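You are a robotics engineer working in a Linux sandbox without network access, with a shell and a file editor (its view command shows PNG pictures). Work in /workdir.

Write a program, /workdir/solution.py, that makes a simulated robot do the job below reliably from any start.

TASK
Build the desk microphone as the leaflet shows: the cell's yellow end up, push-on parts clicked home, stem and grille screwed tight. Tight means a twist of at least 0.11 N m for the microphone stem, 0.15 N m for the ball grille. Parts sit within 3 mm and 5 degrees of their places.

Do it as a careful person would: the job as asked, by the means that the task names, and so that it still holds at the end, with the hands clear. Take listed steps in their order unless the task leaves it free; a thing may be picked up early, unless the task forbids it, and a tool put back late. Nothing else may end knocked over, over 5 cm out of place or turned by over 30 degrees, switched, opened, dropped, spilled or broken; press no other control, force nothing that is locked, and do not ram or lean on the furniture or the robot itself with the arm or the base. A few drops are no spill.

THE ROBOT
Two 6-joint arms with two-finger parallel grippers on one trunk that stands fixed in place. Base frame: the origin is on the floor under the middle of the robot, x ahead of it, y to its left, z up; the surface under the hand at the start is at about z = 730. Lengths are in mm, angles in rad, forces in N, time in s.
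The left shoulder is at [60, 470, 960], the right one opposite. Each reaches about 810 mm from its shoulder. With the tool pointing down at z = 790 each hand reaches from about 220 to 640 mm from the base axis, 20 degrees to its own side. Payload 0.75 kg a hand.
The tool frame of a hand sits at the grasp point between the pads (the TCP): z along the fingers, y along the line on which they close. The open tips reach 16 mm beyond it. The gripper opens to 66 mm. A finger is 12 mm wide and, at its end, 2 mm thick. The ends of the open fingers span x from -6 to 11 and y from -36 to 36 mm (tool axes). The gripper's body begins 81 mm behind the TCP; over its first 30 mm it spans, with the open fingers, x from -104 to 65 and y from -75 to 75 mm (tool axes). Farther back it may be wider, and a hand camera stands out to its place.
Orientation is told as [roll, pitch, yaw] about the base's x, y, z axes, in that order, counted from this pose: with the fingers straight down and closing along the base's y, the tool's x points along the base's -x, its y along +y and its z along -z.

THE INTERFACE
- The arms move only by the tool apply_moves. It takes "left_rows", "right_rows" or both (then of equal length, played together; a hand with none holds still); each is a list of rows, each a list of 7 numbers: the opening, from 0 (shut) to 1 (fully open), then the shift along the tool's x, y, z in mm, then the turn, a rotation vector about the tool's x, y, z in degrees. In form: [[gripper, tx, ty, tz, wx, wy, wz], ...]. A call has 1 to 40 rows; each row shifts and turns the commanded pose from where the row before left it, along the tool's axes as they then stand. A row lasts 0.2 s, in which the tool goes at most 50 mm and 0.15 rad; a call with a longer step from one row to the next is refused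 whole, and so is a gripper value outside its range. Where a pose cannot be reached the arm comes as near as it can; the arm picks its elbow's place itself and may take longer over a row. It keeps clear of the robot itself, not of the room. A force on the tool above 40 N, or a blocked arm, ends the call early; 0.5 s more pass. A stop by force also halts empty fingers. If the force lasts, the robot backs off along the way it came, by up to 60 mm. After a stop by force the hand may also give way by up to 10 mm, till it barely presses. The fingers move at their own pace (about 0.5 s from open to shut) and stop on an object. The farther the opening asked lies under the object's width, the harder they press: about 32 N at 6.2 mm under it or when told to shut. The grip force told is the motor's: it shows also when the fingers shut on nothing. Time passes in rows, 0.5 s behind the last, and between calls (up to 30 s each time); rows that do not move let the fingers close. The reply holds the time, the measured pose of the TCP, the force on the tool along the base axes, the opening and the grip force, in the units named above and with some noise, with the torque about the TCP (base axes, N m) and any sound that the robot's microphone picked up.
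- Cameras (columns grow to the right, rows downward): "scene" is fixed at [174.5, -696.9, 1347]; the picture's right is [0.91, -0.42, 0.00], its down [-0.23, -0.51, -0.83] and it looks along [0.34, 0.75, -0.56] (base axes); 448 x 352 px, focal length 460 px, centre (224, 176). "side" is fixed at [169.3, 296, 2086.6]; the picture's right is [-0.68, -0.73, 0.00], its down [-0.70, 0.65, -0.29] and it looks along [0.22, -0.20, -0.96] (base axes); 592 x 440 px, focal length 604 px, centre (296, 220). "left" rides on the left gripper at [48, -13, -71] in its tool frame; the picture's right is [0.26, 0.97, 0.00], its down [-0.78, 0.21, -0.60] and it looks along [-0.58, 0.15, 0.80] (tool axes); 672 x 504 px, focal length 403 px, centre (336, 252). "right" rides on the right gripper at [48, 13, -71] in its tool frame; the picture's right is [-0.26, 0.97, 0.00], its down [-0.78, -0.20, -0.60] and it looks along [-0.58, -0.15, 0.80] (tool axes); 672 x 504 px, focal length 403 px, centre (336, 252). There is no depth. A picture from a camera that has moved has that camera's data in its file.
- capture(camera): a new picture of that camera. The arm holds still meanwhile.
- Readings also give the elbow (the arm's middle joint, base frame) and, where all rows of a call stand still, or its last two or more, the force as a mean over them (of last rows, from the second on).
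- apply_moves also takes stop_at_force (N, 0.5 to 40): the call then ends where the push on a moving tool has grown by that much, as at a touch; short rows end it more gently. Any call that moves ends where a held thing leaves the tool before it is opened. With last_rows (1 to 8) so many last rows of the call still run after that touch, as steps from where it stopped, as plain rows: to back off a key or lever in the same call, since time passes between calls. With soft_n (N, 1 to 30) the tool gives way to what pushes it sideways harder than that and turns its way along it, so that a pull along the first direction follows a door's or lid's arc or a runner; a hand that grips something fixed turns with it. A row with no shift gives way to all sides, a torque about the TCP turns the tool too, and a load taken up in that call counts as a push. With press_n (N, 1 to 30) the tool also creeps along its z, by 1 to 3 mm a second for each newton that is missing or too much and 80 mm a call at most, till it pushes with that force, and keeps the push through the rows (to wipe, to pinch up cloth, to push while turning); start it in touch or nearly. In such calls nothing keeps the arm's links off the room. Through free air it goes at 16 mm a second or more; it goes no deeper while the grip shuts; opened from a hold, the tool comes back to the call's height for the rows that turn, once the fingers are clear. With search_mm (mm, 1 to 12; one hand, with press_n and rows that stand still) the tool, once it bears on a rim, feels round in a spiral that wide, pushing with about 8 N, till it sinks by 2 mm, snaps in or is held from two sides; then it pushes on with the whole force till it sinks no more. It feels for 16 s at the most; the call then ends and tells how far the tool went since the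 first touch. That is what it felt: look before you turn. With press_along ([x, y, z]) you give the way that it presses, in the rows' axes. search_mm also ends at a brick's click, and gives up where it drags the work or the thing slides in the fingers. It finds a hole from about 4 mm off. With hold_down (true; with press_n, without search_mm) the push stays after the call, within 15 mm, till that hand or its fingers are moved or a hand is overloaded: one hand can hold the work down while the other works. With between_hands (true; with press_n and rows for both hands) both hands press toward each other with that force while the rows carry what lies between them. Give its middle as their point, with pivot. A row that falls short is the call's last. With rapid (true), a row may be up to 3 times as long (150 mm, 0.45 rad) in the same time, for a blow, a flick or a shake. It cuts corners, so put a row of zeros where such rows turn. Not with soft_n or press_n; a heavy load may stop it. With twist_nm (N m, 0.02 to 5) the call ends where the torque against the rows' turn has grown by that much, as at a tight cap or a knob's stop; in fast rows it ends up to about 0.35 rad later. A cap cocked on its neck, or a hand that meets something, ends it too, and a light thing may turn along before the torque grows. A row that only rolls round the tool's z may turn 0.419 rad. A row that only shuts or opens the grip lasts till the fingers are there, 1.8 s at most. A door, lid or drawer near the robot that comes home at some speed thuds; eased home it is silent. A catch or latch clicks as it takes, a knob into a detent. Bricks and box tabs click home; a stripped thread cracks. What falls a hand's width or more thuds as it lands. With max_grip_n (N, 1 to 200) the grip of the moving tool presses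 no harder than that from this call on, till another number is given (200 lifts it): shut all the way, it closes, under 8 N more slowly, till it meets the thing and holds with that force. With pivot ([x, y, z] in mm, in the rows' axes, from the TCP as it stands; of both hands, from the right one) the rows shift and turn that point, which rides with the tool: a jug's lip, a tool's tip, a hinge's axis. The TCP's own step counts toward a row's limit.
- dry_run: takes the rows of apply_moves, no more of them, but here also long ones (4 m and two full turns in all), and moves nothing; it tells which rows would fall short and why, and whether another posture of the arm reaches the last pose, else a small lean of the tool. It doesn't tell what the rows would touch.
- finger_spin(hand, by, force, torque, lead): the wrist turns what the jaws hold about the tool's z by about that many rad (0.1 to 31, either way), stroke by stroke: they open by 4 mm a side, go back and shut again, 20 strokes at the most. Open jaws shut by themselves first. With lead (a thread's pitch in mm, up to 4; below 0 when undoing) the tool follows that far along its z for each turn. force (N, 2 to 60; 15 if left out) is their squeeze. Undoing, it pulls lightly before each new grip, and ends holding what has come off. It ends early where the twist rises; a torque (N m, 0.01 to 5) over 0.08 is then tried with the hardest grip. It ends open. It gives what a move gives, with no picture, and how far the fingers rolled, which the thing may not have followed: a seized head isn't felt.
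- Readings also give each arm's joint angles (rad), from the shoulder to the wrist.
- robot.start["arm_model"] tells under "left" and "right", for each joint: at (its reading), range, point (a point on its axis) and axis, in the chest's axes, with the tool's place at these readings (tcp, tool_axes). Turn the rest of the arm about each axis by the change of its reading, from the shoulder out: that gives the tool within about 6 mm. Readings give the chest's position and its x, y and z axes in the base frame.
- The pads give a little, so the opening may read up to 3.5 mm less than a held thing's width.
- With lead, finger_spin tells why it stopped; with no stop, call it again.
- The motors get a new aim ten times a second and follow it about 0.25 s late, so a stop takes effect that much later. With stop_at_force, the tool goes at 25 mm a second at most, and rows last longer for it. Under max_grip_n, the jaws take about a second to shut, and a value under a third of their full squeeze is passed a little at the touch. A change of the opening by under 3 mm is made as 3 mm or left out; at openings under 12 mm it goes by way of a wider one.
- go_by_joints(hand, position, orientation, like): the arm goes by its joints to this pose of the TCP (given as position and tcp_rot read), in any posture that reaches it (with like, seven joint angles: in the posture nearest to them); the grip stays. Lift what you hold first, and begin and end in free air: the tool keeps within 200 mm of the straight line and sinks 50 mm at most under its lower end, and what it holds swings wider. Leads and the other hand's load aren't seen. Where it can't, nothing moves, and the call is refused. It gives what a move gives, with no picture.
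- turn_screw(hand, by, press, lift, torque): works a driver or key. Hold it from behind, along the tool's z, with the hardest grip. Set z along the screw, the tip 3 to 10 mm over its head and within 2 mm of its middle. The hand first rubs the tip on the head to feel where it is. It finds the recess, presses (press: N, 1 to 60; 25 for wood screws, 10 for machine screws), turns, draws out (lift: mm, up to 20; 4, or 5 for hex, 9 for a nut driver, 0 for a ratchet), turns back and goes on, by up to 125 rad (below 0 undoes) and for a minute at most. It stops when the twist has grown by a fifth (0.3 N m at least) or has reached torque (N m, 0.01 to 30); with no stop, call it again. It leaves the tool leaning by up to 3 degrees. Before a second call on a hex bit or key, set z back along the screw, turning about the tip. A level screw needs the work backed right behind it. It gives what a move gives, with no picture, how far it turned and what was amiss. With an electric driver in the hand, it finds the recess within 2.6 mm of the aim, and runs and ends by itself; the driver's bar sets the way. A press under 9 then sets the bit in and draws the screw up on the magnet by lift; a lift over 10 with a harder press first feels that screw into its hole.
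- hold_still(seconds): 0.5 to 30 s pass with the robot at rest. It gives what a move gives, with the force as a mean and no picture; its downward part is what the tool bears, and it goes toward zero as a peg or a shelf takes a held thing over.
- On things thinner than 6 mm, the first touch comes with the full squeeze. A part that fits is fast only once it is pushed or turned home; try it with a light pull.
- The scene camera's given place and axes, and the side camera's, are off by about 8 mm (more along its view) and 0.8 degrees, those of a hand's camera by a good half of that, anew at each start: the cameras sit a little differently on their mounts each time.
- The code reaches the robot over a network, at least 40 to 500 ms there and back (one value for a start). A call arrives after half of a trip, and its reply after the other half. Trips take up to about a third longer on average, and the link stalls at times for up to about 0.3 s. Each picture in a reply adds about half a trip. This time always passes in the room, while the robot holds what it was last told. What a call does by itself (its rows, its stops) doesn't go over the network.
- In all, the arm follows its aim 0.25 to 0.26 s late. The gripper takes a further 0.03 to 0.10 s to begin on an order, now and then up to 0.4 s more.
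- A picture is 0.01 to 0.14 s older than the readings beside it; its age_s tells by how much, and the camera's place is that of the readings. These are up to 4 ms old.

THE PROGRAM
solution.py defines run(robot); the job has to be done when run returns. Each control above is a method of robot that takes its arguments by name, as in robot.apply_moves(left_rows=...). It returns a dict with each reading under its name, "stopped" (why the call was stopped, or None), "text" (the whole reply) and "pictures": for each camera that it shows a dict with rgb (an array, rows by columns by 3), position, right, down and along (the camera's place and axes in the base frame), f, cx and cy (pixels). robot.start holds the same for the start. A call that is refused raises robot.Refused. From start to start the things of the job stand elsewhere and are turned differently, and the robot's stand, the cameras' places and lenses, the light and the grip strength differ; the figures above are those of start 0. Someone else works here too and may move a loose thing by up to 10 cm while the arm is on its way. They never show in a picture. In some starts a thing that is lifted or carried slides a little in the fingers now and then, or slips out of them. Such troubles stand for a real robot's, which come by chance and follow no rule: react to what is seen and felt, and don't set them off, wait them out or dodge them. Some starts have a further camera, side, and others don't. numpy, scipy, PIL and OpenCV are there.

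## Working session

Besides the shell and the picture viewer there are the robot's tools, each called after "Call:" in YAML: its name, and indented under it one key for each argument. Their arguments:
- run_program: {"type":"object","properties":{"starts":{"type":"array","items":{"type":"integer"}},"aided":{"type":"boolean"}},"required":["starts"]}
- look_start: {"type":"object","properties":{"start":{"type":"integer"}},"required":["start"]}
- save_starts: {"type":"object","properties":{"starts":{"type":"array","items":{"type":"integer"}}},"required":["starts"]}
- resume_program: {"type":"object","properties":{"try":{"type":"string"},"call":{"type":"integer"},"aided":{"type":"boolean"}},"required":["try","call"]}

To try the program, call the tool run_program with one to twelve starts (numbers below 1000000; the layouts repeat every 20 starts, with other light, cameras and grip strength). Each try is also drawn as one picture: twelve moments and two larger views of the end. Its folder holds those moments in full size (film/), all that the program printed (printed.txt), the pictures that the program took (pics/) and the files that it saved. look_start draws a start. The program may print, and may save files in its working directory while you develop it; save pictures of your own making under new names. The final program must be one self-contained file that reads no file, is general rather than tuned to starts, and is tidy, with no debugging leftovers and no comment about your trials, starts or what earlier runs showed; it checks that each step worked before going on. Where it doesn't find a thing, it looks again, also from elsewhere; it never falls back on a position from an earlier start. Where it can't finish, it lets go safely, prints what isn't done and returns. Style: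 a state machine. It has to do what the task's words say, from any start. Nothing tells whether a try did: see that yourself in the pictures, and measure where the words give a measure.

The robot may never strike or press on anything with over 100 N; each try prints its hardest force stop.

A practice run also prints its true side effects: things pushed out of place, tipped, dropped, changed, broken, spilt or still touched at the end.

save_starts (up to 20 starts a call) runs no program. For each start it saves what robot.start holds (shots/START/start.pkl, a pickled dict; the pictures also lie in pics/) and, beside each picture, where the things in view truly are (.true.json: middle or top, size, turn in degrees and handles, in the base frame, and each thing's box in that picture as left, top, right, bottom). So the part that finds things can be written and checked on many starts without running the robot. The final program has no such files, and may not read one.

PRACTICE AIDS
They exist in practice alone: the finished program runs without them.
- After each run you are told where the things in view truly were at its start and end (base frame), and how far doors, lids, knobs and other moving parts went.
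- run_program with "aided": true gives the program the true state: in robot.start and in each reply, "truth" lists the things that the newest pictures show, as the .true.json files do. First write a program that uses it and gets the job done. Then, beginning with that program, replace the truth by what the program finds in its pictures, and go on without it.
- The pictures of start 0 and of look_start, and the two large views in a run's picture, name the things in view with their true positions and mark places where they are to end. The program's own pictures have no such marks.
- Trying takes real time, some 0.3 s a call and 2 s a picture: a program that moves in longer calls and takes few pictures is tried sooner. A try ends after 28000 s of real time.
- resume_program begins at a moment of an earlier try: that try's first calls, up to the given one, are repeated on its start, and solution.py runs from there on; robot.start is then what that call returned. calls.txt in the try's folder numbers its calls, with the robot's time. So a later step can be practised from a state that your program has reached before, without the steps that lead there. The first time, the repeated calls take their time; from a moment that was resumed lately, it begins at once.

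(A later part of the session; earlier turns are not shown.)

```bash
cd /workdir; cat src/a_base.py src/b_arm.py src/c_view.py
```

```text
"""Builds the desk microphone with two soft-jointed arms and their hand cameras.

The program is a state machine (class Job).  It calibrates both arms on the
leaflet, finds the parts, draws the base to where a hand can stand upright
over it, and fits the parts in the leaflet's order.  Every state checks its
result by sight, sound or touch before the next one begins.

Lengths are in mm, angles in rad unless named degrees, forces in N.
"""
import contextlib
import copy
import functools
import itertools
from collections import Counter, namedtuple

import cv2
import numpy as np
from scipy.optimize import least_squares
from scipy.spatial import ConvexHull, cKDTree
from scipy.spatial.transform import Rotation


# ---------------------------------------------------------------- geometry

EX, EY, UP = np.eye(3)
DOWNWARD = np.diag([-1.0, 1.0, -1.0])       # tool axes with the fingers down
BOARD_Z, TABLE_Z = 740.0, 730.0

Pose = namedtuple("Pose", "p R")


class Trouble(Exception):
    """A step did not work; the state machine decides what follows."""


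class Stopped(Trouble):
    """The robot ended a move early."""


def vec(*values):
    return np.array(values, float)


def norm(v):
    return np.linalg.norm(v, axis=-1)


def unit(v):
    return v / np.maximum(norm(v), 1e-9)[..., None]


def turn(rotvec):
    return cv2.Rodrigues(np.array(rotvec, float))[0]


def rotvec(R):
    return Rotation.from_matrix(R).as_rotvec()


def rot_y(a):
    c, s = np.cos(a), np.sin(a)
    return np.array([[c, 0, s], [0, 1, 0], [-s, 0, c]])


def rot_z(a):
    c, s = np.cos(a), np.sin(a)
    return np.array([[c, -s, 0], [s, c, 0], [0, 0, 1]])


def tool_axes(roll=0.0, pitch=0.0, yaw=0.0):
    """Tool axes for roll, pitch and yaw in degrees from 'fingers down'."""
    roll, pitch, yaw = np.radians([roll, pitch, yaw])
    return rot_z(yaw) @ rot_y(pitch) @ turn(EX * roll) @ DOWNWARD


def bearing(v):
    return np.arctan2(v[1], v[0])


def wrap(a):
    return (a + np.pi) % (2 * np.pi) - np.pi


def at_height(p, z):
    return vec(p[0], p[1], z)


def swing(a, b):
    """The least turn that takes direction a to direction b."""
    axis = np.cross(a, b)
    return turn(unit(axis) * np.arctan2(norm(axis), a @ b))


def placed(frame, pose):
    """A pose that is given in a frame's axes, in the axes of the frame's parent."""
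    return Pose(frame.p + frame.R @ pose.p, frame.R @ pose.R)


def relative(frame, pose):
    return Pose((pose.p - frame.p) @ frame.R, frame.R.T @ pose.R)


# -------------------------------------------------------------- kinematics

UPPER_ARM, FOREARM, WRIST_TO_TCP = vec(59.55, 0, 300), 300.0, 199.7
JOINT_LOW = vec(-3.05, -1.81, 0.2, -3.05, -1.83, -3.0)
JOINT_HIGH = vec(3.05, 1.22, 3.1, 3.05, 2.19, 3.0)
JOINT_STIFFNESS = vec(43, 265, 227, 10.4, 37, 10.4)            # N m / rad
FINGER_END, FULL_OPENING = 15.75, 66.0
CAMERA_TURN = {"left": (-0.5441, -0.4188, 1.2639), "right": (-0.4487, -0.5827, 1.7593)}


def within_limits(q, margin):
    return q is not None and bool(((q > JOINT_LOW + margin) & (q < JOINT_HIGH - margin)).all())


class Chain:
    """One arm's kinematics, with the errors of its joints and mounts.

    errors: mount turn (3), mount shift (3), offsets of joints 2 to 6 (5),
    camera shift (3) and camera turn (3).  All zero gives the arm as it is read.
    """

    def __init__(self, side, errors=np.zeros(17)):
        self.side, self.errors = side, errors
        self.sign = 1 if side == "right" else -1
        self.mount = turn(errors[0:3])
        self.shoulder = vec(60, -470 * self.sign, 960) + errors[3:6]
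        self.offsets = np.r_[0, errors[6:11]]
        self.camera = Pose(vec(48, 12.7 * self.sign, -70.6) + errors[11:14],
                           turn(errors[14:17]) @ turn(CAMERA_TURN[side]))

    def links(self, q):
        """The TCP's pose, and a point on and the direction of each joint axis."""
        q, s = q + self.offsets, self.sign
        upper = self.mount @ rot_z(s * q[0]) @ rot_y(q[1])
        fore = upper @ rot_y(q[2])
        hand = fore @ rot_z(s * q[3]) @ rot_y(q[4])
        elbow = self.shoulder + upper @ UPPER_ARM
        wrist = elbow + fore[:, 2] * FOREARM
        points = np.array([self.shoulder, self.shoulder, elbow, wrist, wrist, wrist])
        axes = np.array([s * self.mount[:, 2], upper[:, 1], upper[:, 1],
                         s * fore[:, 2], hand[:, 1], s * hand[:, 2]])
        return Pose(wrist + hand[:, 2] * WRIST_TO_TCP, hand @ rot_z(s * q[5])), points, axes

    def tool(self, q):
        return self.links(q)[0]

    def eye(self, q):
        return placed(self.tool(q), self.camera)

    def jacobian(self, q, tip):
        """How a point fixed in the tool shifts (3 rows) and turns (3 rows) with the joints."""
        (p, R), points, axes = self.links(q)
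        return np.vstack([np.cross(axes, p + R @ tip - points).T, axes.T])

    def joints(self, p, R):
        """Joint angles for a TCP pose; None if it is out of reach."""
        w = self.mount.T @ (p - R[:, 2] * WRIST_TO_TCP - self.shoulder)
        upper, crook = norm(UPPER_ARM), np.arctan2(UPPER_ARM[0], UPPER_ARM[2])
        cosine = (w @ w - upper ** 2 - FOREARM ** 2) / (2 * upper * FOREARM)
        if abs(cosine) > 1:
            return None
        bend = np.arccos(cosine)
        lift = np.arctan2(norm(w[:2]), w[2]) - np.arctan2(FOREARM * np.sin(bend), upper + FOREARM * cosine)
        M = (self.mount @ rot_z(bearing(w)) @ rot_y(lift + bend)).T @ R
        return vec(self.sign * bearing(w), lift - crook, bend + crook, self.sign * bearing(M[:, 2]),
                   np.arccos(np.clip(M[2, 2], -1, 1)), self.sign * np.arctan2(M[2, 1], -M[2, 0])) - self.offsets


# ------------------------------------------------------------------ motion

class Link:
    """The robot, with its newest readings and what it has heard."""

    def __init__(self, robot):
        self.robot, self.readings, self.heard = robot, robot.start, ""

    def call(self, control, **arguments):
        try:
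            reply = getattr(self.robot, control)(**arguments)
        except self.robot.Refused as refusal:
            raise Trouble(f"{control} was refused: {refusal}")
        if "left_position" in reply:
            self.readings = reply
        self.heard += str(reply.get("heard") or "")
        return reply


class Arm:
    """One arm, steered in joint space against the sag and friction of its joints.

    `tip` is the point, fixed in the tool, that the moves place; `aim` holds the
    joint angles last commanded and `goal` the pose that they were meant to give.
    `held` is the thing in the fingers, with its pose in the tool's axes.
    """

    def __init__(self, link, side):
        self.link, self.side, self.held = link, side, None
        self.read = self.chain = Chain(side)
        self.tip, self.trim, self.gain = np.zeros(3), np.zeros(6), np.ones(3)
        self.opening = min(self.width, FULL_OPENING)
        self.aim, self.goal, self.aim_known = self.q, self.pose, False

    def reading(self, name):
        return np.array(self.link.readings[f"{self.side}_{name}"], float)

    @property
    def width(self):
        return float(self.reading("width"))

    @property
    def q(self):
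        """The joint readings, sharpened by the finer reading of the TCP's pose."""
        q = np.delete(self.reading("joint angles"), 2)
        p, R = self.read.tool(q)
        axes = tool_axes(*np.degrees(self.reading("tcp_rot")))
        weight = 1 / np.repeat([50, 0.6], 3)
        A = np.vstack([self.read.jacobian(q, np.zeros(3)) * weight[:, None], np.eye(6)])
        b = np.r_[np.r_[self.reading("position") - p, rotvec(axes @ R.T)] * weight, np.zeros(6)]
        return q + np.linalg.lstsq(A, b, rcond=None)[0]

    @property
    def pose(self):
        """Where the tip truly is, and the tool's true axes."""
        return self.tip_pose(self.q)

    def holds(self):
        return self.held is not None and self.width > 6

    def tip_pose(self, q):
        p, R = self.chain.tool(q)
        return Pose(p + R @ self.tip, R)

    def use_tip(self, tip):
        self.goal, self.tip = Pose(self.goal.p + self.goal.R @ (tip - self.tip), self.goal.R), tip

    def joints(self, p, R):
        q = self.chain.joints(p - R @ self.tip, R)
        if not within_limits(q, 0.03):
            raise Trouble(f"the {self.side} arm cannot reach that far")
        return q

    def compensate(self, q, motion):
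        """The command that brings the joints to q when they arrive with this motion."""
        tool, (shoulder, _, elbow, wrist, *_), axes = self.read.links(q)
        hand = wrist + tool.R[:, 2] * 75
        masses = ((0.8, shoulder + 0.65 * (elbow - shoulder)), (1.1, (elbow + wrist) / 2), (1.1, hand))
        loads = [9.81e-3 * axes[1] @ np.cross(UP, sum(m * (c - pivot) for m, c in borne))
                 for pivot, borne in ((shoulder, masses), (elbow, masses[1:]))]
        sag = vec(0, 2.1 * loads[0], 2.3 * loads[1], 0, 0, 0)
        friction = vec(5, 4 + loads[0], 6.5, 2.5, 2, 4.3)
        return q + 1e-3 * (friction * np.clip(motion / 0.003, -1, 1) - sag) + self.trim

    def play(self, steps, **options):
        """Plays shifts and turns (in degrees) along the tool's axes."""
        rows = np.c_[np.full(len(steps), self.opening / FULL_OPENING), steps].tolist()
        for i in range(0, len(rows), 40):
            reply = self.link.call("apply_moves", **{self.side + "_rows": rows[i:i + 40]}, **options)
            if reply["stopped"]:
                self.aim, self.goal, self.trim, self.aim_known = self.q, self.pose, np.zeros(6), False
                raise Stopped(f"the {self.side} arm was stopped: {reply['stopped']}")

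    def send(self, stops, pace=35.0, rest=0):
        """Commands straight lines in joint space, at most `pace` mm a row, then `rest` still rows."""
        path = [self.aim]
        for a, b in zip([self.aim, *stops], stops):
            poses = [self.read.tool(q) for q in np.linspace(a, b, 9)]
            rows = 8 * max(max(norm(u.p - v.p) / pace, norm(rotvec(u.R.T @ v.R)) / 0.12)
                           for u, v in zip(poses, poses[1:]))
            path += list(np.linspace(a, b, int(rows) + 2)[1:])
        poses = [self.read.tool(q) for q in path]
        steps = [relative(a, b) for a, b in zip(poses, poses[1:])]
        self.play([[*p, *np.degrees(rotvec(R))] for p, R in steps] + [[0] * 6] * rest)
        self.aim = path[-1]

    def synchronise(self):
        """Makes the robot's commanded pose equal to `aim` again, as it is not after a stop."""
        q = self.compensate(self.q, 0)
        p, R = self.read.tool(q)
        try:
            reply = self.link.call("go_by_joints", hand=self.side, position=p.tolist(),
                                   orientation=Rotation.from_matrix(R @ DOWNWARD).as_euler("xyz").tolist(),
                                   like=np.insert(q, 2, 0).tolist())
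        except Trouble:
            return
        self.aim, self.aim_known = q, not reply["stopped"]

    def sweep(self, stops):
        """Goes through free air by these joint vectors, and comes to rest at the last."""
        self.trim = np.zeros(6)
        if not self.aim_known:
            self.synchronise()
        motions = np.diff([self.q, *stops], axis=0) / 5
        self.goal = self.tip_pose(stops[-1])
        self.send([self.compensate(q, motion) for q, motion in zip(stops, motions)], rest=2)
        if np.abs(self.q - stops[-1]).max() > 0.1:
            self.aim_known = False
            raise Trouble(f"the {self.side} arm did not get where it was sent")

    def glide(self, p, pace=15.0):
        """Moves the tip on a straight line, keeping the tool's axes."""
        start, R = self.goal
        path = [self.joints(point, R) for point in np.linspace(start, p, int(norm(p - start) / pace) + 2)]
        self.goal = Pose(p, R)
        self.send([self.compensate(b, b - a) for a, b in zip(path, path[1:])])

    def steer(self, p, gain):
        """Bends the wrist, whose joints stick least, so that the tip comes over p."""
        J = self.chain.jacobian(self.q, self.tip)[:2, 3:5]
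        change = gain * np.linalg.solve(J.T @ J + 40 ** 2 * np.eye(2), J.T @ (p - self.pose.p)[:2])
        self.trim[3:5] = np.clip(self.trim[3:5] + change, -0.1, 0.1)

    def advance(self, p):
        """Moves the tip to p, and trims the joints that trail for the next move."""
        self.glide(p)
        self.trim += 0.6 * np.clip(self.joints(*self.goal) - self.q, -0.02, 0.02)

    def lower(self, p, tolerance=0.7):
        """Brings the tip straight down onto p; returns how far above p it has come to rest."""
        owed, height = 0.0, self.pose.p[2] - p[2]
        for count in range(24):
            step = np.clip(0.45 * height, min(2.5, height), max(7, height - 25)) if height > 0.5 else 0
            if height - step > 12:
                self.advance(at_height(p, self.goal.p[2] - step))
            else:
                self.glide(at_height(p, self.goal.p[2] - step))
            miss = self.pose.p - p
            owed, height = max(0, owed + step - height + miss[2]), miss[2]
            if owed > 10 or height < 0.5 and (norm(miss[:2]) < tolerance or count > 16):
                break
            if height < 12:
                self.steer(p, 0.7)
        return height

    def bear(self, p, force):
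        """Commands the tip to p, on its way down, with a downward push on top of that."""
        self.goal = Pose(p, self.goal.R)
        q = self.joints(*self.goal)
        deflection = 1e-3 * force * self.chain.jacobian(self.q, self.tip)[2] / JOINT_STIFFNESS
        self.send([self.compensate(q, q - self.joints(p + 3 * UP, self.goal.R)) - deflection])

    def push(self, p, most):
        """Goes down to p, or till a sound, with up to `most` N; returns how far above p it ends."""
        force, lead, self.link.heard = 0.0, self.goal.p[2] - self.pose.p[2], ""
        for _ in range(80):
            z = self.pose.p[2]
            if z < p[2] + 0.3 or self.link.heard:
                break
            self.bear(at_height(p, z + lead - 2), force)
            self.steer(p, 0.4)
            if z - self.pose.p[2] > 1.2:
                force = max(0, force - 4)
            elif force < most:
                force += 2
            else:
                break
        return self.pose.p[2] - p[2]

    def relax(self):
        """Commands the posture that the arm has, so that it presses on nothing."""
        self.goal, self.trim = self.pose, np.zeros(6)
        self.send([self.compensate(self.q, 0)], pace=10)

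    def roll(self, angle, feed=0.0, pace=0.2):
        """Turns the tool clockwise about its z, and feeds it along that by some mm."""
        rows = int(abs(angle) / pace) + 1
        self.play([[0, 0, feed / rows, 0, 0, np.degrees(angle / rows)]] * rows)
        step = Pose(UP * feed, rot_z(angle))
        self.aim, self.goal = self.read.joints(*placed(self.read.tool(self.aim), step)), placed(self.goal, step)

    def set_opening(self, opening, squeeze=200):
        self.opening = float(np.clip(opening, 0, FULL_OPENING))
        self.play([[0] * 6], max_grip_n=squeeze)

    def look(self):
        picture = self.link.call("capture", camera=self.side)["pictures"][self.side]
        R = np.array([picture[k] for k in ("right", "down", "along")]).T @ self.read.camera.R.T
        q = self.read.joints(picture["position"] - R @ self.read.camera.p, R)
        if q is None or np.abs(q - self.q).max() > 0.02:
            q = self.q
        return View(picture, self.chain, q, self.width, self.gain)


# ---------------------------------------------------------------- pictures

MAT_COLOUR, FAINT_EDGE = vec(98, 121, 141), 0.25
MATERIALS = {           # ranges of redness, blueness and brightness (see View.tones)
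    "mat": ((-0.22, -0.16), (0.11, 0.17), (4.2, 5.4)),
    "wood": ((0.13, 0.22), (-0.35, -0.19), (4.5, 5.6)),
    "green": ((-1.4, -0.45), (-0.8, -0.25), (3.0, 5.6)),
    "blue": ((-0.5, -0.15), (0.25, 0.55), (3.0, 5.3)),
    "orange": ((0.28, 0.9), (-1.2, -0.25), (3.3, 5.5)),
    "yellow": ((0.0, 0.3), (-1.7, -0.47), (3.8, 5.6)),
    "brass": ((0.0, 0.4), (-1.4, -0.45), (3.4, 4.8)),
    "dark": ((-0.17, 0.12), (-0.25, 0.15), (2.0, 4.05)),
    "slate": ((-0.05, 0.05), (-0.02, 0.09), (4.0, 4.75)),
    "white": ((-0.05, 0.06), (-0.05, 0.05), (4.8, 6.0)),
    "steel": ((-0.09, 0.1), (-0.14, 0.07), (4.2, 6.0)),
    "mesh": ((-0.04, 0.07), (-0.04, 0.07), (3.9, 5.4)),
}
TONE_RANGES, TONE_SLACK = np.float32(list(MATERIALS.values())), np.float32([0.035, 0.04, 0.15])
MAT, WOOD = 0, 1


def finger_corners(width, depth):
    """Corners of the +y finger's cross-section this far behind its end (tool axes)."""
    return np.array([[x, width / 2 + y, FINGER_END - depth]
                     for x in (8.06 + 0.206 * depth, -1.75 - 0.349 * depth)
                     for y in (0.096 * depth, 2.07 + 0.429 * depth)])


def sample(image, uv, border=cv2.BORDER_REPLICATE):
    """The image's values at pixel positions of any array shape."""
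    flat = np.clip(uv, -1e4, 1e4).astype(np.float32).reshape(-1, 2)
    padded = np.vstack([flat, np.zeros((-len(flat) % 1024 or 1024, 2), np.float32)]).reshape(-1, 1024, 2)
    values = cv2.remap(image, padded, None, cv2.INTER_LINEAR, borderMode=border)
    return values.reshape(-1, *image.shape[2:])[:len(flat)].reshape(*uv.shape[:-1], *image.shape[2:])


class View:
    """A hand camera's picture and the arm posture that it was taken in."""

    def __init__(self, picture, chain, q, width, gain):
        self.rgb = np.ascontiguousarray(picture["rgb"], np.uint8)
        self.focal, self.centre = picture["f"], vec(picture["cx"], picture["cy"]) - 0.5
        self.q, self.width, self.gain, self.fields = q, width, gain, {}
        self.place(chain)

    def place(self, chain):
        """Sets the camera's pose by these kinematics and masks the hand's own fingers."""
        self.side, self.eye, self.tool = chain.side, chain.eye(self.q), chain.tool(self.q)
        self.unhidden = np.ones(self.rgb.shape[:2], np.float32)
        root = vec(29, self.width / 2 + 30, -46)
        corners = np.vstack([finger_corners(self.width, 0), finger_corners(self.width, 68), root])
        for mirror in (1, -1):
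            self.cover(corners * (1, mirror, 1))

    def cover(self, points):
        """Masks the hull of these points (tool axes)."""
        outline = cv2.convexHull(self.project(self.tool.p + points @ self.tool.R.T).round().astype(np.int32))
        self.unhidden = cv2.polylines(cv2.fillConvexPoly(self.unhidden.copy(), outline, 0), [outline], True, 0, 7)

    def from_tool(self):
        """This view with the tool's axes in place of the base's."""
        view = copy.copy(self)
        view.eye, view.tool = relative(self.tool, self.eye), Pose(np.zeros(3), np.eye(3))
        return view

    def project(self, points):
        local = (points - self.eye.p) @ self.eye.R
        return local[..., :2] / np.maximum(local[..., 2:], 1.0) * self.focal + self.centre

    def rays(self, uv):
        local = (uv - self.centre) / self.focal
        return unit(np.concatenate([local, np.ones_like(local[..., :1])], -1)) @ self.eye.R.T

    def on_level(self, uv, z):
        """Where the rays through these pixels meet a level plane."""
        rays = self.rays(uv)
        return self.eye.p + rays * (z - self.eye.p[2]) / np.minimum(rays[..., 2:], -0.05)

    def shows(self, uv):
        return sample(self.unhidden, uv, cv2.BORDER_CONSTANT) > 0.99

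    def edge_field(self, blur):
        """Each pixel's edge direction (as a doubled angle), scaled to 1 on the ridge of an edge."""
        if blur not in self.fields:
            smooth = cv2.GaussianBlur(np.sqrt(self.rgb + np.float32(20)), (0, 0), blur)
            gx, gy = (cv2.Sobel(smooth, -1, d, 1 - d, ksize=1) * blur for d in (1, 0))
            xx, yy, xy = (gx * gx).sum(-1), (gy * gy).sum(-1), (gx * gy).sum(-1)
            ridge = cv2.dilate(xx + yy, np.ones((int(4 * blur) | 1,) * 2)) + FAINT_EDGE ** 2
            self.fields[blur] = np.dstack([(xx - yy) / ridge, 2 * xy / ridge])
        return self.fields[blur]

    def tones(self):
        """Each pixel's redness, blueness and brightness, on log scales."""
        r, g, b = np.log(cv2.GaussianBlur(self.rgb * self.gain, (0, 0), 0.8) + 12).transpose(2, 0, 1)
        return np.dstack([r - g, b - g, (r + g + b) / 3]).astype(np.float32)

    def likeness(self, uv, materials):
        """How well the picture's colours at these pixels suit these materials (0 to 1)."""
        tones, ranges = sample(self.tones, uv), TONE_RANGES[materials]
        beyond = (tones - np.clip(tones, ranges[..., 0], ranges[..., 1])) / TONE_SLACK
        return np.exp(-0.5 * np.einsum("...c,...c->...", beyond, beyond))


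def white_balance(views):
    """The gain that gives the mat in one camera's pictures its known colour."""
    pixels = np.vstack([view.rgb[::6, ::6][view.unhidden[::6, ::6] > 0] for view in views]).astype(float)
    r, g, b = pixels.T
    bluish = (b > 1.2 * r) & (b < 1.9 * r) & (g > 50)
    if bluish.sum() < 1000:
        raise Trouble("the mat was not seen")
    return MAT_COLOUR / np.median(pixels[bluish], 0)
```

```bash
cd /workdir; cat src/j_hands.py src/k_job.py
```

```text
# ------------------------------------------------------------------ skills

THREAD_TURN, THREAD_PITCH, STROKE = 6 * np.pi, 1.5, 2.8
EMPTY_SIGHT = vec(-18, 38, 100)          # where an empty hand has a thing to look at it (tool axes)


class Hands:
    """What the states are made of: going, looking, taking hold and letting go."""

    def __init__(self, world):
        self.world = world

    def travel(self, arm, q):
        if np.abs(q - arm.q).max() > 0.02:
            arm.sweep(self.world.space(arm).route(arm.q, q, left_or_mirrored(arm, *PARK)))

    def park(self, arm):
        if np.abs(left_or_mirrored(arm, *PARK) - arm.q).max() > 0.1:
            self.travel(arm, left_or_mirrored(arm, *PARK))

    def inspect(self, arm, target, R, sight=EMPTY_SIGHT):
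        """Views of a point from two sides: with the point at `sight` in the tool, and at its mirror image."""
        space, views = self.world.space(arm), []
        inward = unit(at_height(arm.chain.shoulder - target, 0))
        for side in (1, -1):
            for share, lift, pull in itertools.product((1, 0.5, 0), (0, 25, 60), (0, 30, 60)):
                q = arm.chain.joints(target + lift * UP + pull * inward - R @ (sight * (1, side * share, 1)), R)
                if within_limits(q, 0.05) and q[2] > 0.45 and q[4] > 0.12 and space.clearance(q) > 14:
                    self.travel(arm, q)
                    views.append(arm.look())
                    break
        if not views:
            raise Trouble(f"the {arm.side} hand cannot get to where it should look")
        return views

    def find_assembly(self, views, carrier):
        """Corrects the pose of the base, and the lean of what stands on the stem, by these views."""
        world, names = self.world, self.world.fitted
        world.straighten()
        loose = world.besides(*names)
        match = align(world.assembly, views, resting_freedom(world.things["base"], 3, 2), loose)
        if carrier != "base":
            upper = world.assembly[names.index(carrier):]
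            lever = upper[0].middle - world.stud
            freedom = np.vstack([np.eye(3, 6), *(0.015 * np.r_[np.cross(axis, lever), axis] for axis in (EX, EY))])
            match = align(upper, views, freedom, world.besides(*(thing.name for thing in upper)), (3, 1.5, 1))
        if merit(match) < 0.8 * LEAST_MERIT[carrier]:
            raise Trouble(f"the {carrier} is not where it was")

    def watch_held(self, arm, views, play):
        """Corrects the pose of the held thing in the hand, which may be off by `play` or have slid."""
        def fit(freedom, blurs):
            thing = Thing(arm.held.name, arm.held.pose)
            match = align([thing], [view.from_tool() for view in views], freedom, (), blurs)
            return match.edges + 0.7 * match.colour, match, thing

        lever = arm.held.middle - arm.tip
        firm = fit(np.diag([play, play, 0.4, 0.01, 0.012, 0.01]), (2, 1))
        slid = fit(np.array([[*(views[0].tool.R[2] * 5), 0, 0, 0], [1.5, 0, 0, 0, 0, 0], [0, play, 0, 0, 0, 0],
                             [0, 0, 0, 0.01, 0, 0], 0.1 * np.r_[np.cross(EY, lever), EY]]), (6, 3, 1.5, 1))
        _, match, arm.held = slid if slid[0] > firm[0] + 0.08 else firm
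        if merit(match) < 0.5 * LEAST_MERIT[arm.held.name]:
            raise Trouble(f"the {arm.held.name} does not sit in the hand as it should")
        for view in views:
            view.cover(skin_of([arm.held], 200)[0])

    def come_down(self, arm, point, R, height, tolerance=0.7):
        """Goes to this height over a point, and from there down onto it."""
        self.travel(arm, arm.joints(point + UP * height, R))
        arm.goal = Pose(point + UP * height, R)
        if arm.lower(point, tolerance) > 2.5:
            raise Trouble(f"the {arm.side} hand met something on its way down")

    def shut_on(self, arm, name, least, most, squeeze=200):
        arm.set_opening(0, squeeze)
        if not least - 5 < arm.width < most + 2:
            raise Trouble(f"the {arm.side} hand has not got hold of the {name}")

    def take(self, arm, thing, grasp):
        """Shuts the fingers on a thing as the grasp says."""
        arm.use_tip(grasp.tip)
        arm.set_opening(grasp.opening)
        self.come_down(arm, grasp.point, grasp.R, prism_corners(thing)[:, 2].max() - grasp.point[2] + 28, 1.0)
        width = thing.shape.width((grasp.point - thing.pose.p) @ thing.pose.R[:, 2])
        self.shut_on(arm, thing.name, width, 2 * thing.shape.radius)

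    def let_go(self, arm, top):
        """Opens the fingers and lifts them over this level."""
        arm.relax()
        arm.held = None
        arm.set_opening(arm.width + FINGER_ROOM + 2)
        ends = arm.chain.tool(arm.q)
        arm.glide(arm.goal.p + UP * max(top + 25 - (ends.p + ends.R[:, 2] * FINGER_END)[2], 25), pace=12)

    def hold_barrel(self, arm):
        """Takes the barrel from the side, low enough for the other hand to turn over it."""
        world, tip = self.world, vec(2, 0, 2)
        point = world.things["barrel"].point(32)
        space = Space(arm.chain, world.points(axis=point), FULL_OPENING)
        cost, R = space.posture([Pose(point, tool_axes(pitch=-82))], tip, range(0, 360, 10))
        if cost == np.inf:
            raise Trouble(f"the {arm.side} hand cannot get at the barrel")
        arm.set_opening(FULL_OPENING)
        self.find_assembly(self.inspect(arm, point, R, vec(-5, 25, 85)), "barrel")
        point = world.things["barrel"].point(32)
        arm.use_tip(tip)
        self.travel(arm, arm.joints(point - 55 * R[:, 2], R))
        for distance in (40, 28, 18, 10, 5, 2, 0):
            arm.advance(point - distance * R[:, 2])
        self.shut_on(arm, "barrel", 31, 32, squeeze=22)
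        arm.relax()

    def leave_barrel(self, arm):
        arm.set_opening(FULL_OPENING)
        arm.relax()
        arm.glide(arm.goal.p - 65 * arm.goal.R[:, 2], pace=12)

    def turn_tight(self, arm, thing, turned, twist):
        """Turns a part down its thread, stroke by stroke, till the wrist reads this twist; yields each step."""
        arm.use_tip(vec(0.5, 0, arm.tip[2]))
        point, tight = at_height(thing.pose.p, arm.pose.p[2]), 0
        arm.bear(at_height(point, arm.goal.p[2]), 3)
        while tight < 3:
            ahead = THREAD_TURN - 0.5 - turned
            if ahead < -3 * np.pi:
                raise Trouble(f"the {thing.name} does not come tight")
            room = STROKE - arm.chain.sign * arm.aim[5]
            if room < 0.05 or ahead < 0.1 and room < 0.4 and not tight:
                self.take_anew(arm, thing, point)
                continue
            angle = 0.015 if tight else min(room, max(min(ahead, 1.5), 0.04 if ahead > -1.2 else 0.2))
            arm.roll(angle, angle * THREAD_PITCH / (2 * np.pi))
            point[2] -= angle * THREAD_PITCH / (2 * np.pi)
            turned += angle
            tight = tight + 1 if arm.reading("wrist_torque")[2] > twist else 0
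            yield angle

    def take_anew(self, arm, thing, point):
        """Lets a screwed part go, turns the wrist back, and takes the part again at this point."""
        width, (_, R) = arm.width, arm.goal
        arm.set_opening(width + FINGER_ROOM)
        arm.glide(at_height(point, arm.goal.p[2] + 7))
        arm.roll(-STROKE - arm.chain.sign * arm.aim[5], pace=0.4)
        arm.lower(point, 1.0)
        self.shut_on(arm, thing.name, width, width + 2)


# ----------------------------------------------------------- state machine

# Poses of the left TCP (x, y, z, and roll, pitch, yaw in degrees); the right hand mirrors them.
CALIBRATION_POSES = ((380, 320, 1060, -25, -50, -15), (280, 270, 880, -25, -30, -20), (400, 80, 880, -5, -35, -55),
                     (400, 60, 1040, -35, 5, -25), (360, 220, 960, 40, 0, -75), (270, 220, 870, 20, -30, -45),
                     (270, 180, 980, 15, -50, -55), (400, 50, 1040, -10, -50, 20))
SURVEY_POSES = ((310, 60, 1030, 0, 20, 0), (350, 230, 1060, 0, 20, -80), (320, 180, 1050, 0, 20, -20),
                (320, 390, 1040, 0, 20, -10), (300, 500, 1030, 0, 20, -20))
POSE_CHANGES = ((0, 0, 0, 0, 0, 0), (60, -40, -30, 0, 5, 25), (-30, 30, 0, 0, 12, -30), (90, 20, -50, 0, 0, 0))
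SEARCH_ORDER = ("barrel", "grille", "stem", "ring", "cap", "cell", "capsule", "knob")
TWIST_READING = {"stem": 0.24, "grille": 0.29}          # N m: the twist asked for, the wrist's friction and a margin
FIRM_PUSH, GRIPPED_PUSH, LEADING_PUSH = 32, 14, 6
MOST_TROUBLES = 9


class Job:
    """Each state is a method that returns the next state, or None when there is no more to do."""

    def __init__(self, robot):
        self.link = Link(robot)
        self.arms = [Arm(self.link, side) for side in ("left", "right")]
        self.world = self.hands = self.arm = self.name = self.place = self.trouble = None
        self.views, self.done, self.kinds = [], [], ()
        self.troubles, self.visits = Counter(), Counter()
        self.turned, self.fast = 0.0, False

    def run(self, state):
        while state:
            try:
                self.visits[state.__name__, self.name] += 1
                if self.visits[state.__name__, self.name] > 2 * MOST_TROUBLES:
                    return self.give_up(f"the {self.name} takes too many tries")
                state = state()
            except Trouble as trouble:
                self.troubles[len(self.done)] += 1
                if self.troubles[len(self.done)] > MOST_TROUBLES:
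                    return self.give_up(trouble)
                state = self.recover if self.world else self.calibrate

    def use(self, arm):
        """Gives the work to one arm, and takes the other out of its way."""
        self.hands.park(self.world.partner(arm))
        self.arm = arm
        return arm

    def calibrate(self):
        """Looks at the leaflet and the mat from set postures, high over everything."""
        for arm in self.arms:
            arm.set_opening(FULL_OPENING)
            arm.sweep([left_or_mirrored(arm, *PARK)])
        views = {"leaflet": [], "mat": []}
        for arm in self.arms:
            for subject, poses in (("leaflet", CALIBRATION_POSES), ("mat", SURVEY_POSES)):
                for pose in poses:
                    arm.sweep([left_or_mirrored(arm, *pose)])
                    views[subject].append(arm.look())
            arm.sweep([left_or_mirrored(arm, *PARK)])
        chains, leaflet = calibrate(views["leaflet"])
        self.views = views["mat"] + views["leaflet"]
        for arm in self.arms:
            own = [view for view in self.views if view.side == arm.side]
            arm.chain, arm.gain = chains[arm.side], white_balance(own)
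            for view in own:
                view.gain = arm.gain
                view.place(arm.chain)
        self.world = World(self.arms, Board(self.views, leaflet))
        self.hands = Hands(self.world)
        return self.identify

    def survey(self):
        """Looks over the whole mat again, each time from other places."""
        change = POSE_CHANGES[sum(self.troubles.values()) % len(POSE_CHANGES)]
        self.views = []
        for arm in self.arms:
            self.use(arm).set_opening(FULL_OPENING)
            for pose in SURVEY_POSES:
                q = left_or_mirrored(arm, *np.add(pose, change))
                if within_limits(q, 0.05) and self.world.space(arm).clearance(q) > 25:
                    self.hands.travel(arm, q)
                    self.views.append(arm.look())
        return self.identify

    def identify(self):
        """Finds the base and all loose parts in the newest views of the mat."""
        world, views, before = self.world, self.views, self.world.things
        self.views = []
        base = search("base", views, world.board, [], before.get("base"))
        if base is None:
            raise Trouble("the base was not found")
        world.things = {"base": base}
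        world.straighten()
        if len(world.fitted) > 1:
            turn_to_match(world.assembly, views, base.middle)
            align(world.assembly, views, resting_freedom(base, 2, 2))
        for name in SEARCH_ORDER:
            if name not in world.fitted and (thing := search(name, views, world.board, world.besides(), before.get(name))):
                world.things[name] = thing
        missing = [name for name in PARTS if name not in world.things]
        if missing and sum(self.troubles.values()) < 2:
            raise Trouble(f"the {missing[0]} was not found")
        return self.choose

    def choose(self):
        """Decides what comes next: clearing the base's way, drawing it up, or the next part."""
        world = self.world
        if "stem" in world.fitted:
            world.berth = world.stud
        elif world.berth is None:
            world.choose_berth()
        if norm((world.berth - world.stud)[:2]) > 22:
            self.name, self.kinds = world.blocker(), ("stand", "lay")
            return self.fetch if self.name else self.drag
        if len(self.done) == len(PARTS):
            return self.finish
        self.name, self.kinds = list(PARTS)[len(self.done)], ("seat", "stand", "lay")
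        if self.name not in world.things:
            raise Trouble(f"the {self.name} was not found")
        return self.check if self.name in world.fitted else self.fetch

    def drag(self):
        """Draws the base to its berth by the stud."""
        world, hands, base = self.world, self.hands, self.world.things["base"]
        lane = np.linspace(world.stud, at_height(world.berth, world.stud[2]), 3) + 3 * UP
        grasp = world.reach(lane, vec(3, 0, FINGER_END), 30, self.arms, without=world.fitted)
        arm = self.use(grasp.arm)
        arm.set_opening(FULL_OPENING)
        hands.find_assembly(hands.inspect(arm, world.stud, grasp.R), "base")
        start, goal = world.stud + 3 * UP, at_height(world.berth, world.stud[2] + 3)
        arm.use_tip(grasp.tip)
        arm.set_opening(grasp.opening)
        hands.come_down(arm, start, grasp.R, 35, 1.5)
        hands.shut_on(arm, "stud", 9, 10)
        way = unit(goal - start)
        for _ in range(25):
            here = arm.pose.p
            if (goal - here) @ way < 4:
                break
            error = start + way * min((here - start) @ way + 30, norm(goal - start)) - here
            arm.glide(arm.goal.p + error * (1, 1, 0.5) * min(1, 30 / norm(error)), pace=6)
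        world.shift_assembly(arm.pose.p - start)
        hands.let_go(arm, world.stud[2] + 20)
        arm.set_opening(FULL_OPENING)
        views = hands.inspect(arm, base.middle, grasp.R, EMPTY_SIGHT + vec(-15, 0, 50))
        turn_to_match(world.assembly, views, world.stud)
        hands.find_assembly(views, "base")
        return self.choose

    def fetch(self):
        """Looks at the part from close by and picks it up."""
        world, hands, name = self.world, self.hands, self.name
        guess = world.things[name]
        grasp = world.plan(guess, self.kinds)
        if grasp is None:
            raise Trouble(f"there is no way to take the {name}")
        arm = self.use(grasp.arm)
        arm.set_opening(FULL_OPENING)
        thing = search(name, hands.inspect(arm, guess.middle, grasp.R), world.board, world.besides(name), guess, 70)
        if thing is None:
            del world.things[name]
            raise Trouble(f"the {name} is not where it was seen")
        world.things[name], axis = thing, thing.pose.R[:, 2]
        if norm(thing.middle - guess.middle) > 10 or axis @ guess.pose.R[:, 2] < 0.97:
            return self.choose
        grip = (grasp.point - guess.pose.p) @ guess.pose.R[:, 2]
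        yaw = bearing(axis) - bearing(guess.pose.R[:, 2]) if abs(axis[2]) < 0.5 else 0
        hands.take(arm, thing, grasp._replace(point=thing.point(grip), R=rot_z(yaw) @ grasp.R))
        held = Thing(name, relative(arm.chain.tool(arm.q), world.things.pop(name).pose))
        point, axis = held.point(grip), held.pose.R[:, 2]
        held.move(point, np.r_[-point[1] * EY, rotvec(swing(axis, unit(axis * (1, 0, 1))))])
        arm.held = held
        hands.watch_held(arm, [arm.look()], 1.2)
        arm.glide(arm.goal.p + 40 * UP)
        return self.carry

    def carry(self):
        """Decides where the held part goes."""
        arm = self.arm
        if not arm.holds():
            raise Trouble(f"the {self.name} has left the hand")
        pads = vec(3, 0, FINGER_END - PARTS[self.name].bite)
        arm.use_tip(arm.held.point((pads - arm.held.pose.p) @ arm.held.pose.R[:, 2]))
        self.place = self.world.destination(arm, arm.held, arm.tip, self.kinds)
        if self.place.kind is None:
            raise Trouble(f"there is no place for the {self.name}")
        return self.offer if self.place.kind == "seat" else self.set_down

    def set_down(self):
        """Stands or lays the held part on a free spot, to be taken from there in a better way."""
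        world, hands, arm, (_, kind, point, R) = self.world, self.hands, self.arm, self.place
        wanted = R @ arm.held.pose.R[:, 2]
        hands.travel(arm, arm.joints(point + 40 * UP, R))
        hands.watch_held(arm, [arm.look()], 0.4)
        R = swing(R @ arm.held.pose.R[:, 2], wanted) @ R
        depth = -np.min((skin_of([arm.held], 400)[0] - arm.tip) @ R[2])
        point = at_height(point, BOARD_Z + depth)
        hands.come_down(arm, point + 7 * UP, R, 30, 4.0)
        arm.push(point - 8 * UP, 4)
        thing = Thing(self.name, placed(arm.chain.tool(arm.q), arm.held.pose))
        resting = UP if kind == "stand" else unit(at_height(wanted, 0))
        thing.move(thing.middle, np.r_[0, 0, 0, rotvec(swing(thing.pose.R[:, 2], resting))])
        world.things[self.name] = thing
        hands.let_go(arm, prism_corners(thing)[:, 2].max())
        return self.choose

    def offer(self):
        """Leads the held part onto its place, and pushes it as far home as the grip allows."""
        world, hands, arm, name, part = self.world, self.hands, self.arm, self.name, PARTS[self.name]
        sight = vec(8, 32, max(arm.held.pose.p[2], FINGER_END) + 45)
        views = hands.inspect(arm, world.seat(name, part.meets).p, self.place.R, sight)
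        hands.watch_held(arm, views, 0.4)
        hands.find_assembly(views, part.carrier)
        R, grip = swing(self.place.R @ arm.held.pose.R[:, 2], UP) @ self.place.R, arm.tip
        mouth = world.seat(name, part.meets).p
        arm.use_tip(arm.held.pose.p)
        hands.come_down(arm, mouth + 2 * UP, R, 24)
        self.turned, self.fast = 0.0, False
        if arm.push(mouth - UP * (part.meets - part.rests), LEADING_PUSH) > 2.5:
            arm.relax()
            arm.glide(at_height(arm.goal.p, mouth[2] + 25))
            return self.carry
        if part.fixing == "click" or name == "ring":
            most = FIRM_PUSH if name == "barrel" else LEADING_PUSH if name == "ring" else GRIPPED_PUSH
            arm.push(mouth - UP * (part.meets - part.home + 4), most)
            self.fast = "snap" in self.link.heard
        arm.use_tip(grip)
        arm.held = None
        world.mount(name)
        if name == "stem":
            return self.screw
        hands.let_go(arm, world.things[name].point(SHAPES[name].height)[2] + part.rests - part.home)
        return self.screw if part.fixing == "screw" else self.check

    def press(self):
        """Clicks the part home with the finger ends: on its top, or on the barrel's shoulder."""
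        world, hands, arm, name = self.world, self.hands, self.arm, self.name
        shoulder = name == "barrel"
        point = world.things[name].point(61 if shoulder else SHAPES[name].height)
        grasp = world.reach([point], vec(3, 0, FINGER_END), 40 if shoulder else 0, [arm])
        arm.use_tip(grasp.tip)
        arm.set_opening(grasp.opening)
        hands.come_down(arm, point + 4 * UP, grasp.R, 55 if shoulder else 24)
        arm.set_opening(0)
        arm.push(point - 7 * UP, FIRM_PUSH)
        self.fast = "snap" in self.link.heard
        hands.let_go(arm, world.things[name].point(SHAPES[name].height)[2])
        return self.check

    def screw(self):
        """Screws the part tight.  The other hand keeps the barrel from turning with the grille."""
        world, hands, name, part = self.world, self.hands, self.name, PARTS[self.name]
        thing, arm = world.things[name], self.arm
        holder = world.partner(world.builder) if part.carrier == "barrel" else None
        if holder:
            hands.hold_barrel(self.use(holder))
        if holder or arm.opening > 0:
            arm = self.arm = world.builder if holder else self.use(world.builder)
            grasp = world.reach([thing.point(part.grips[0])], vec(0.5, 0, FINGER_END - part.bite),
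                                2 * thing.shape.radius + FINGER_ROOM, [arm], [0])
            arm.set_opening(FULL_OPENING)
            views = hands.inspect(arm, thing.point(part.grips[0]), grasp.R)
            align([thing], views, np.eye(3, 6) * 4, world.besides(name))
            hands.take(arm, thing, grasp._replace(point=thing.point(part.grips[0])))
        for angle in hands.turn_tight(arm, thing, self.turned, TWIST_READING[name]):
            self.turned += angle
        self.fast = True
        if holder:
            hands.leave_barrel(holder)
            arm.push(at_height(world.stud, arm.pose.p[2] - 5), 12)
        else:
            arm.set_opening(arm.width + FINGER_ROOM)
        hands.let_go(arm, thing.point(thing.shape.height)[2])
        return self.check

    def check(self):
        """Looks whether the part is at its place, and sends it back to be pressed or screwed if need be."""
        world, hands, name, part = self.world, self.hands, self.name, PARTS[self.name]
        top = world.things[name].point(SHAPES[name].height)
        arm = self.use(self.arm)
        grasp = world.reach([top + 40 * UP], vec(3, 0, FINGER_END), FULL_OPENING, [arm])
        arm.set_opening(FULL_OPENING)
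        views = hands.inspect(arm, top - 12 * UP, grasp.R)
        hands.find_assembly(views, "base" if name in ("cap", "knob") else "barrel" if part.carrier == "barrel" else name)
        thing = Thing(name, world.things[name].pose)
        match = align([thing], views, np.diag([1.0, 1.0, 4.0, 0, 0, 0])[:3], world.besides(name))
        offset = thing.pose.p - world.things[name].pose.p
        if merit(match) < 0.7 * LEAST_MERIT[name] or norm(offset[:2]) > 3:
            world.unmount(name)
            raise Trouble(f"the {name} is not at its place")
        if offset[2] > 2.5 or not (self.fast or part.fixing == "drop"):
            return self.screw if part.fixing == "screw" else self.press
        self.done.append(name)
        return self.choose

    def recover(self):
        """Frees both hands; a part that is still held is put down, and then all is looked at anew."""
        for arm in self.arms:
            if not arm.holds():
                arm.held = None
                arm.set_opening(arm.width + FINGER_ROOM)
            arm.relax()
            if self.world.space(arm).clearance(arm.q) < 20:
                level = arm.pose.R[2, 2] > -0.25 and not arm.held
                arm.glide(arm.goal.p + (-65 * arm.goal.R[:, 2] if level else 60 * UP))
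        if self.arm and self.arm.held:
            self.kinds = ("stand", "lay")
            return self.carry
        return self.survey

    def finish(self):
        for arm in self.arms:
            self.hands.park(arm)
        print("The microphone is built.")

    def give_up(self, reason):
        for arm in self.arms:
            with contextlib.suppress(Trouble):
                if arm.holds():
                    arm.push(at_height(arm.pose.p, TABLE_Z), 4)
                arm.relax()
                arm.held = None
                arm.set_opening(FULL_OPENING)
                arm.glide(arm.goal.p + 60 * UP)
            with contextlib.suppress(Trouble):
                if self.hands:
                    self.hands.park(arm)
        print(f"Stopped because {reason}. Not done: {', '.join(name for name in PARTS if name not in self.done)}.")


def run(robot):
    job = Job(robot)
    job.run(job.calibrate)
```

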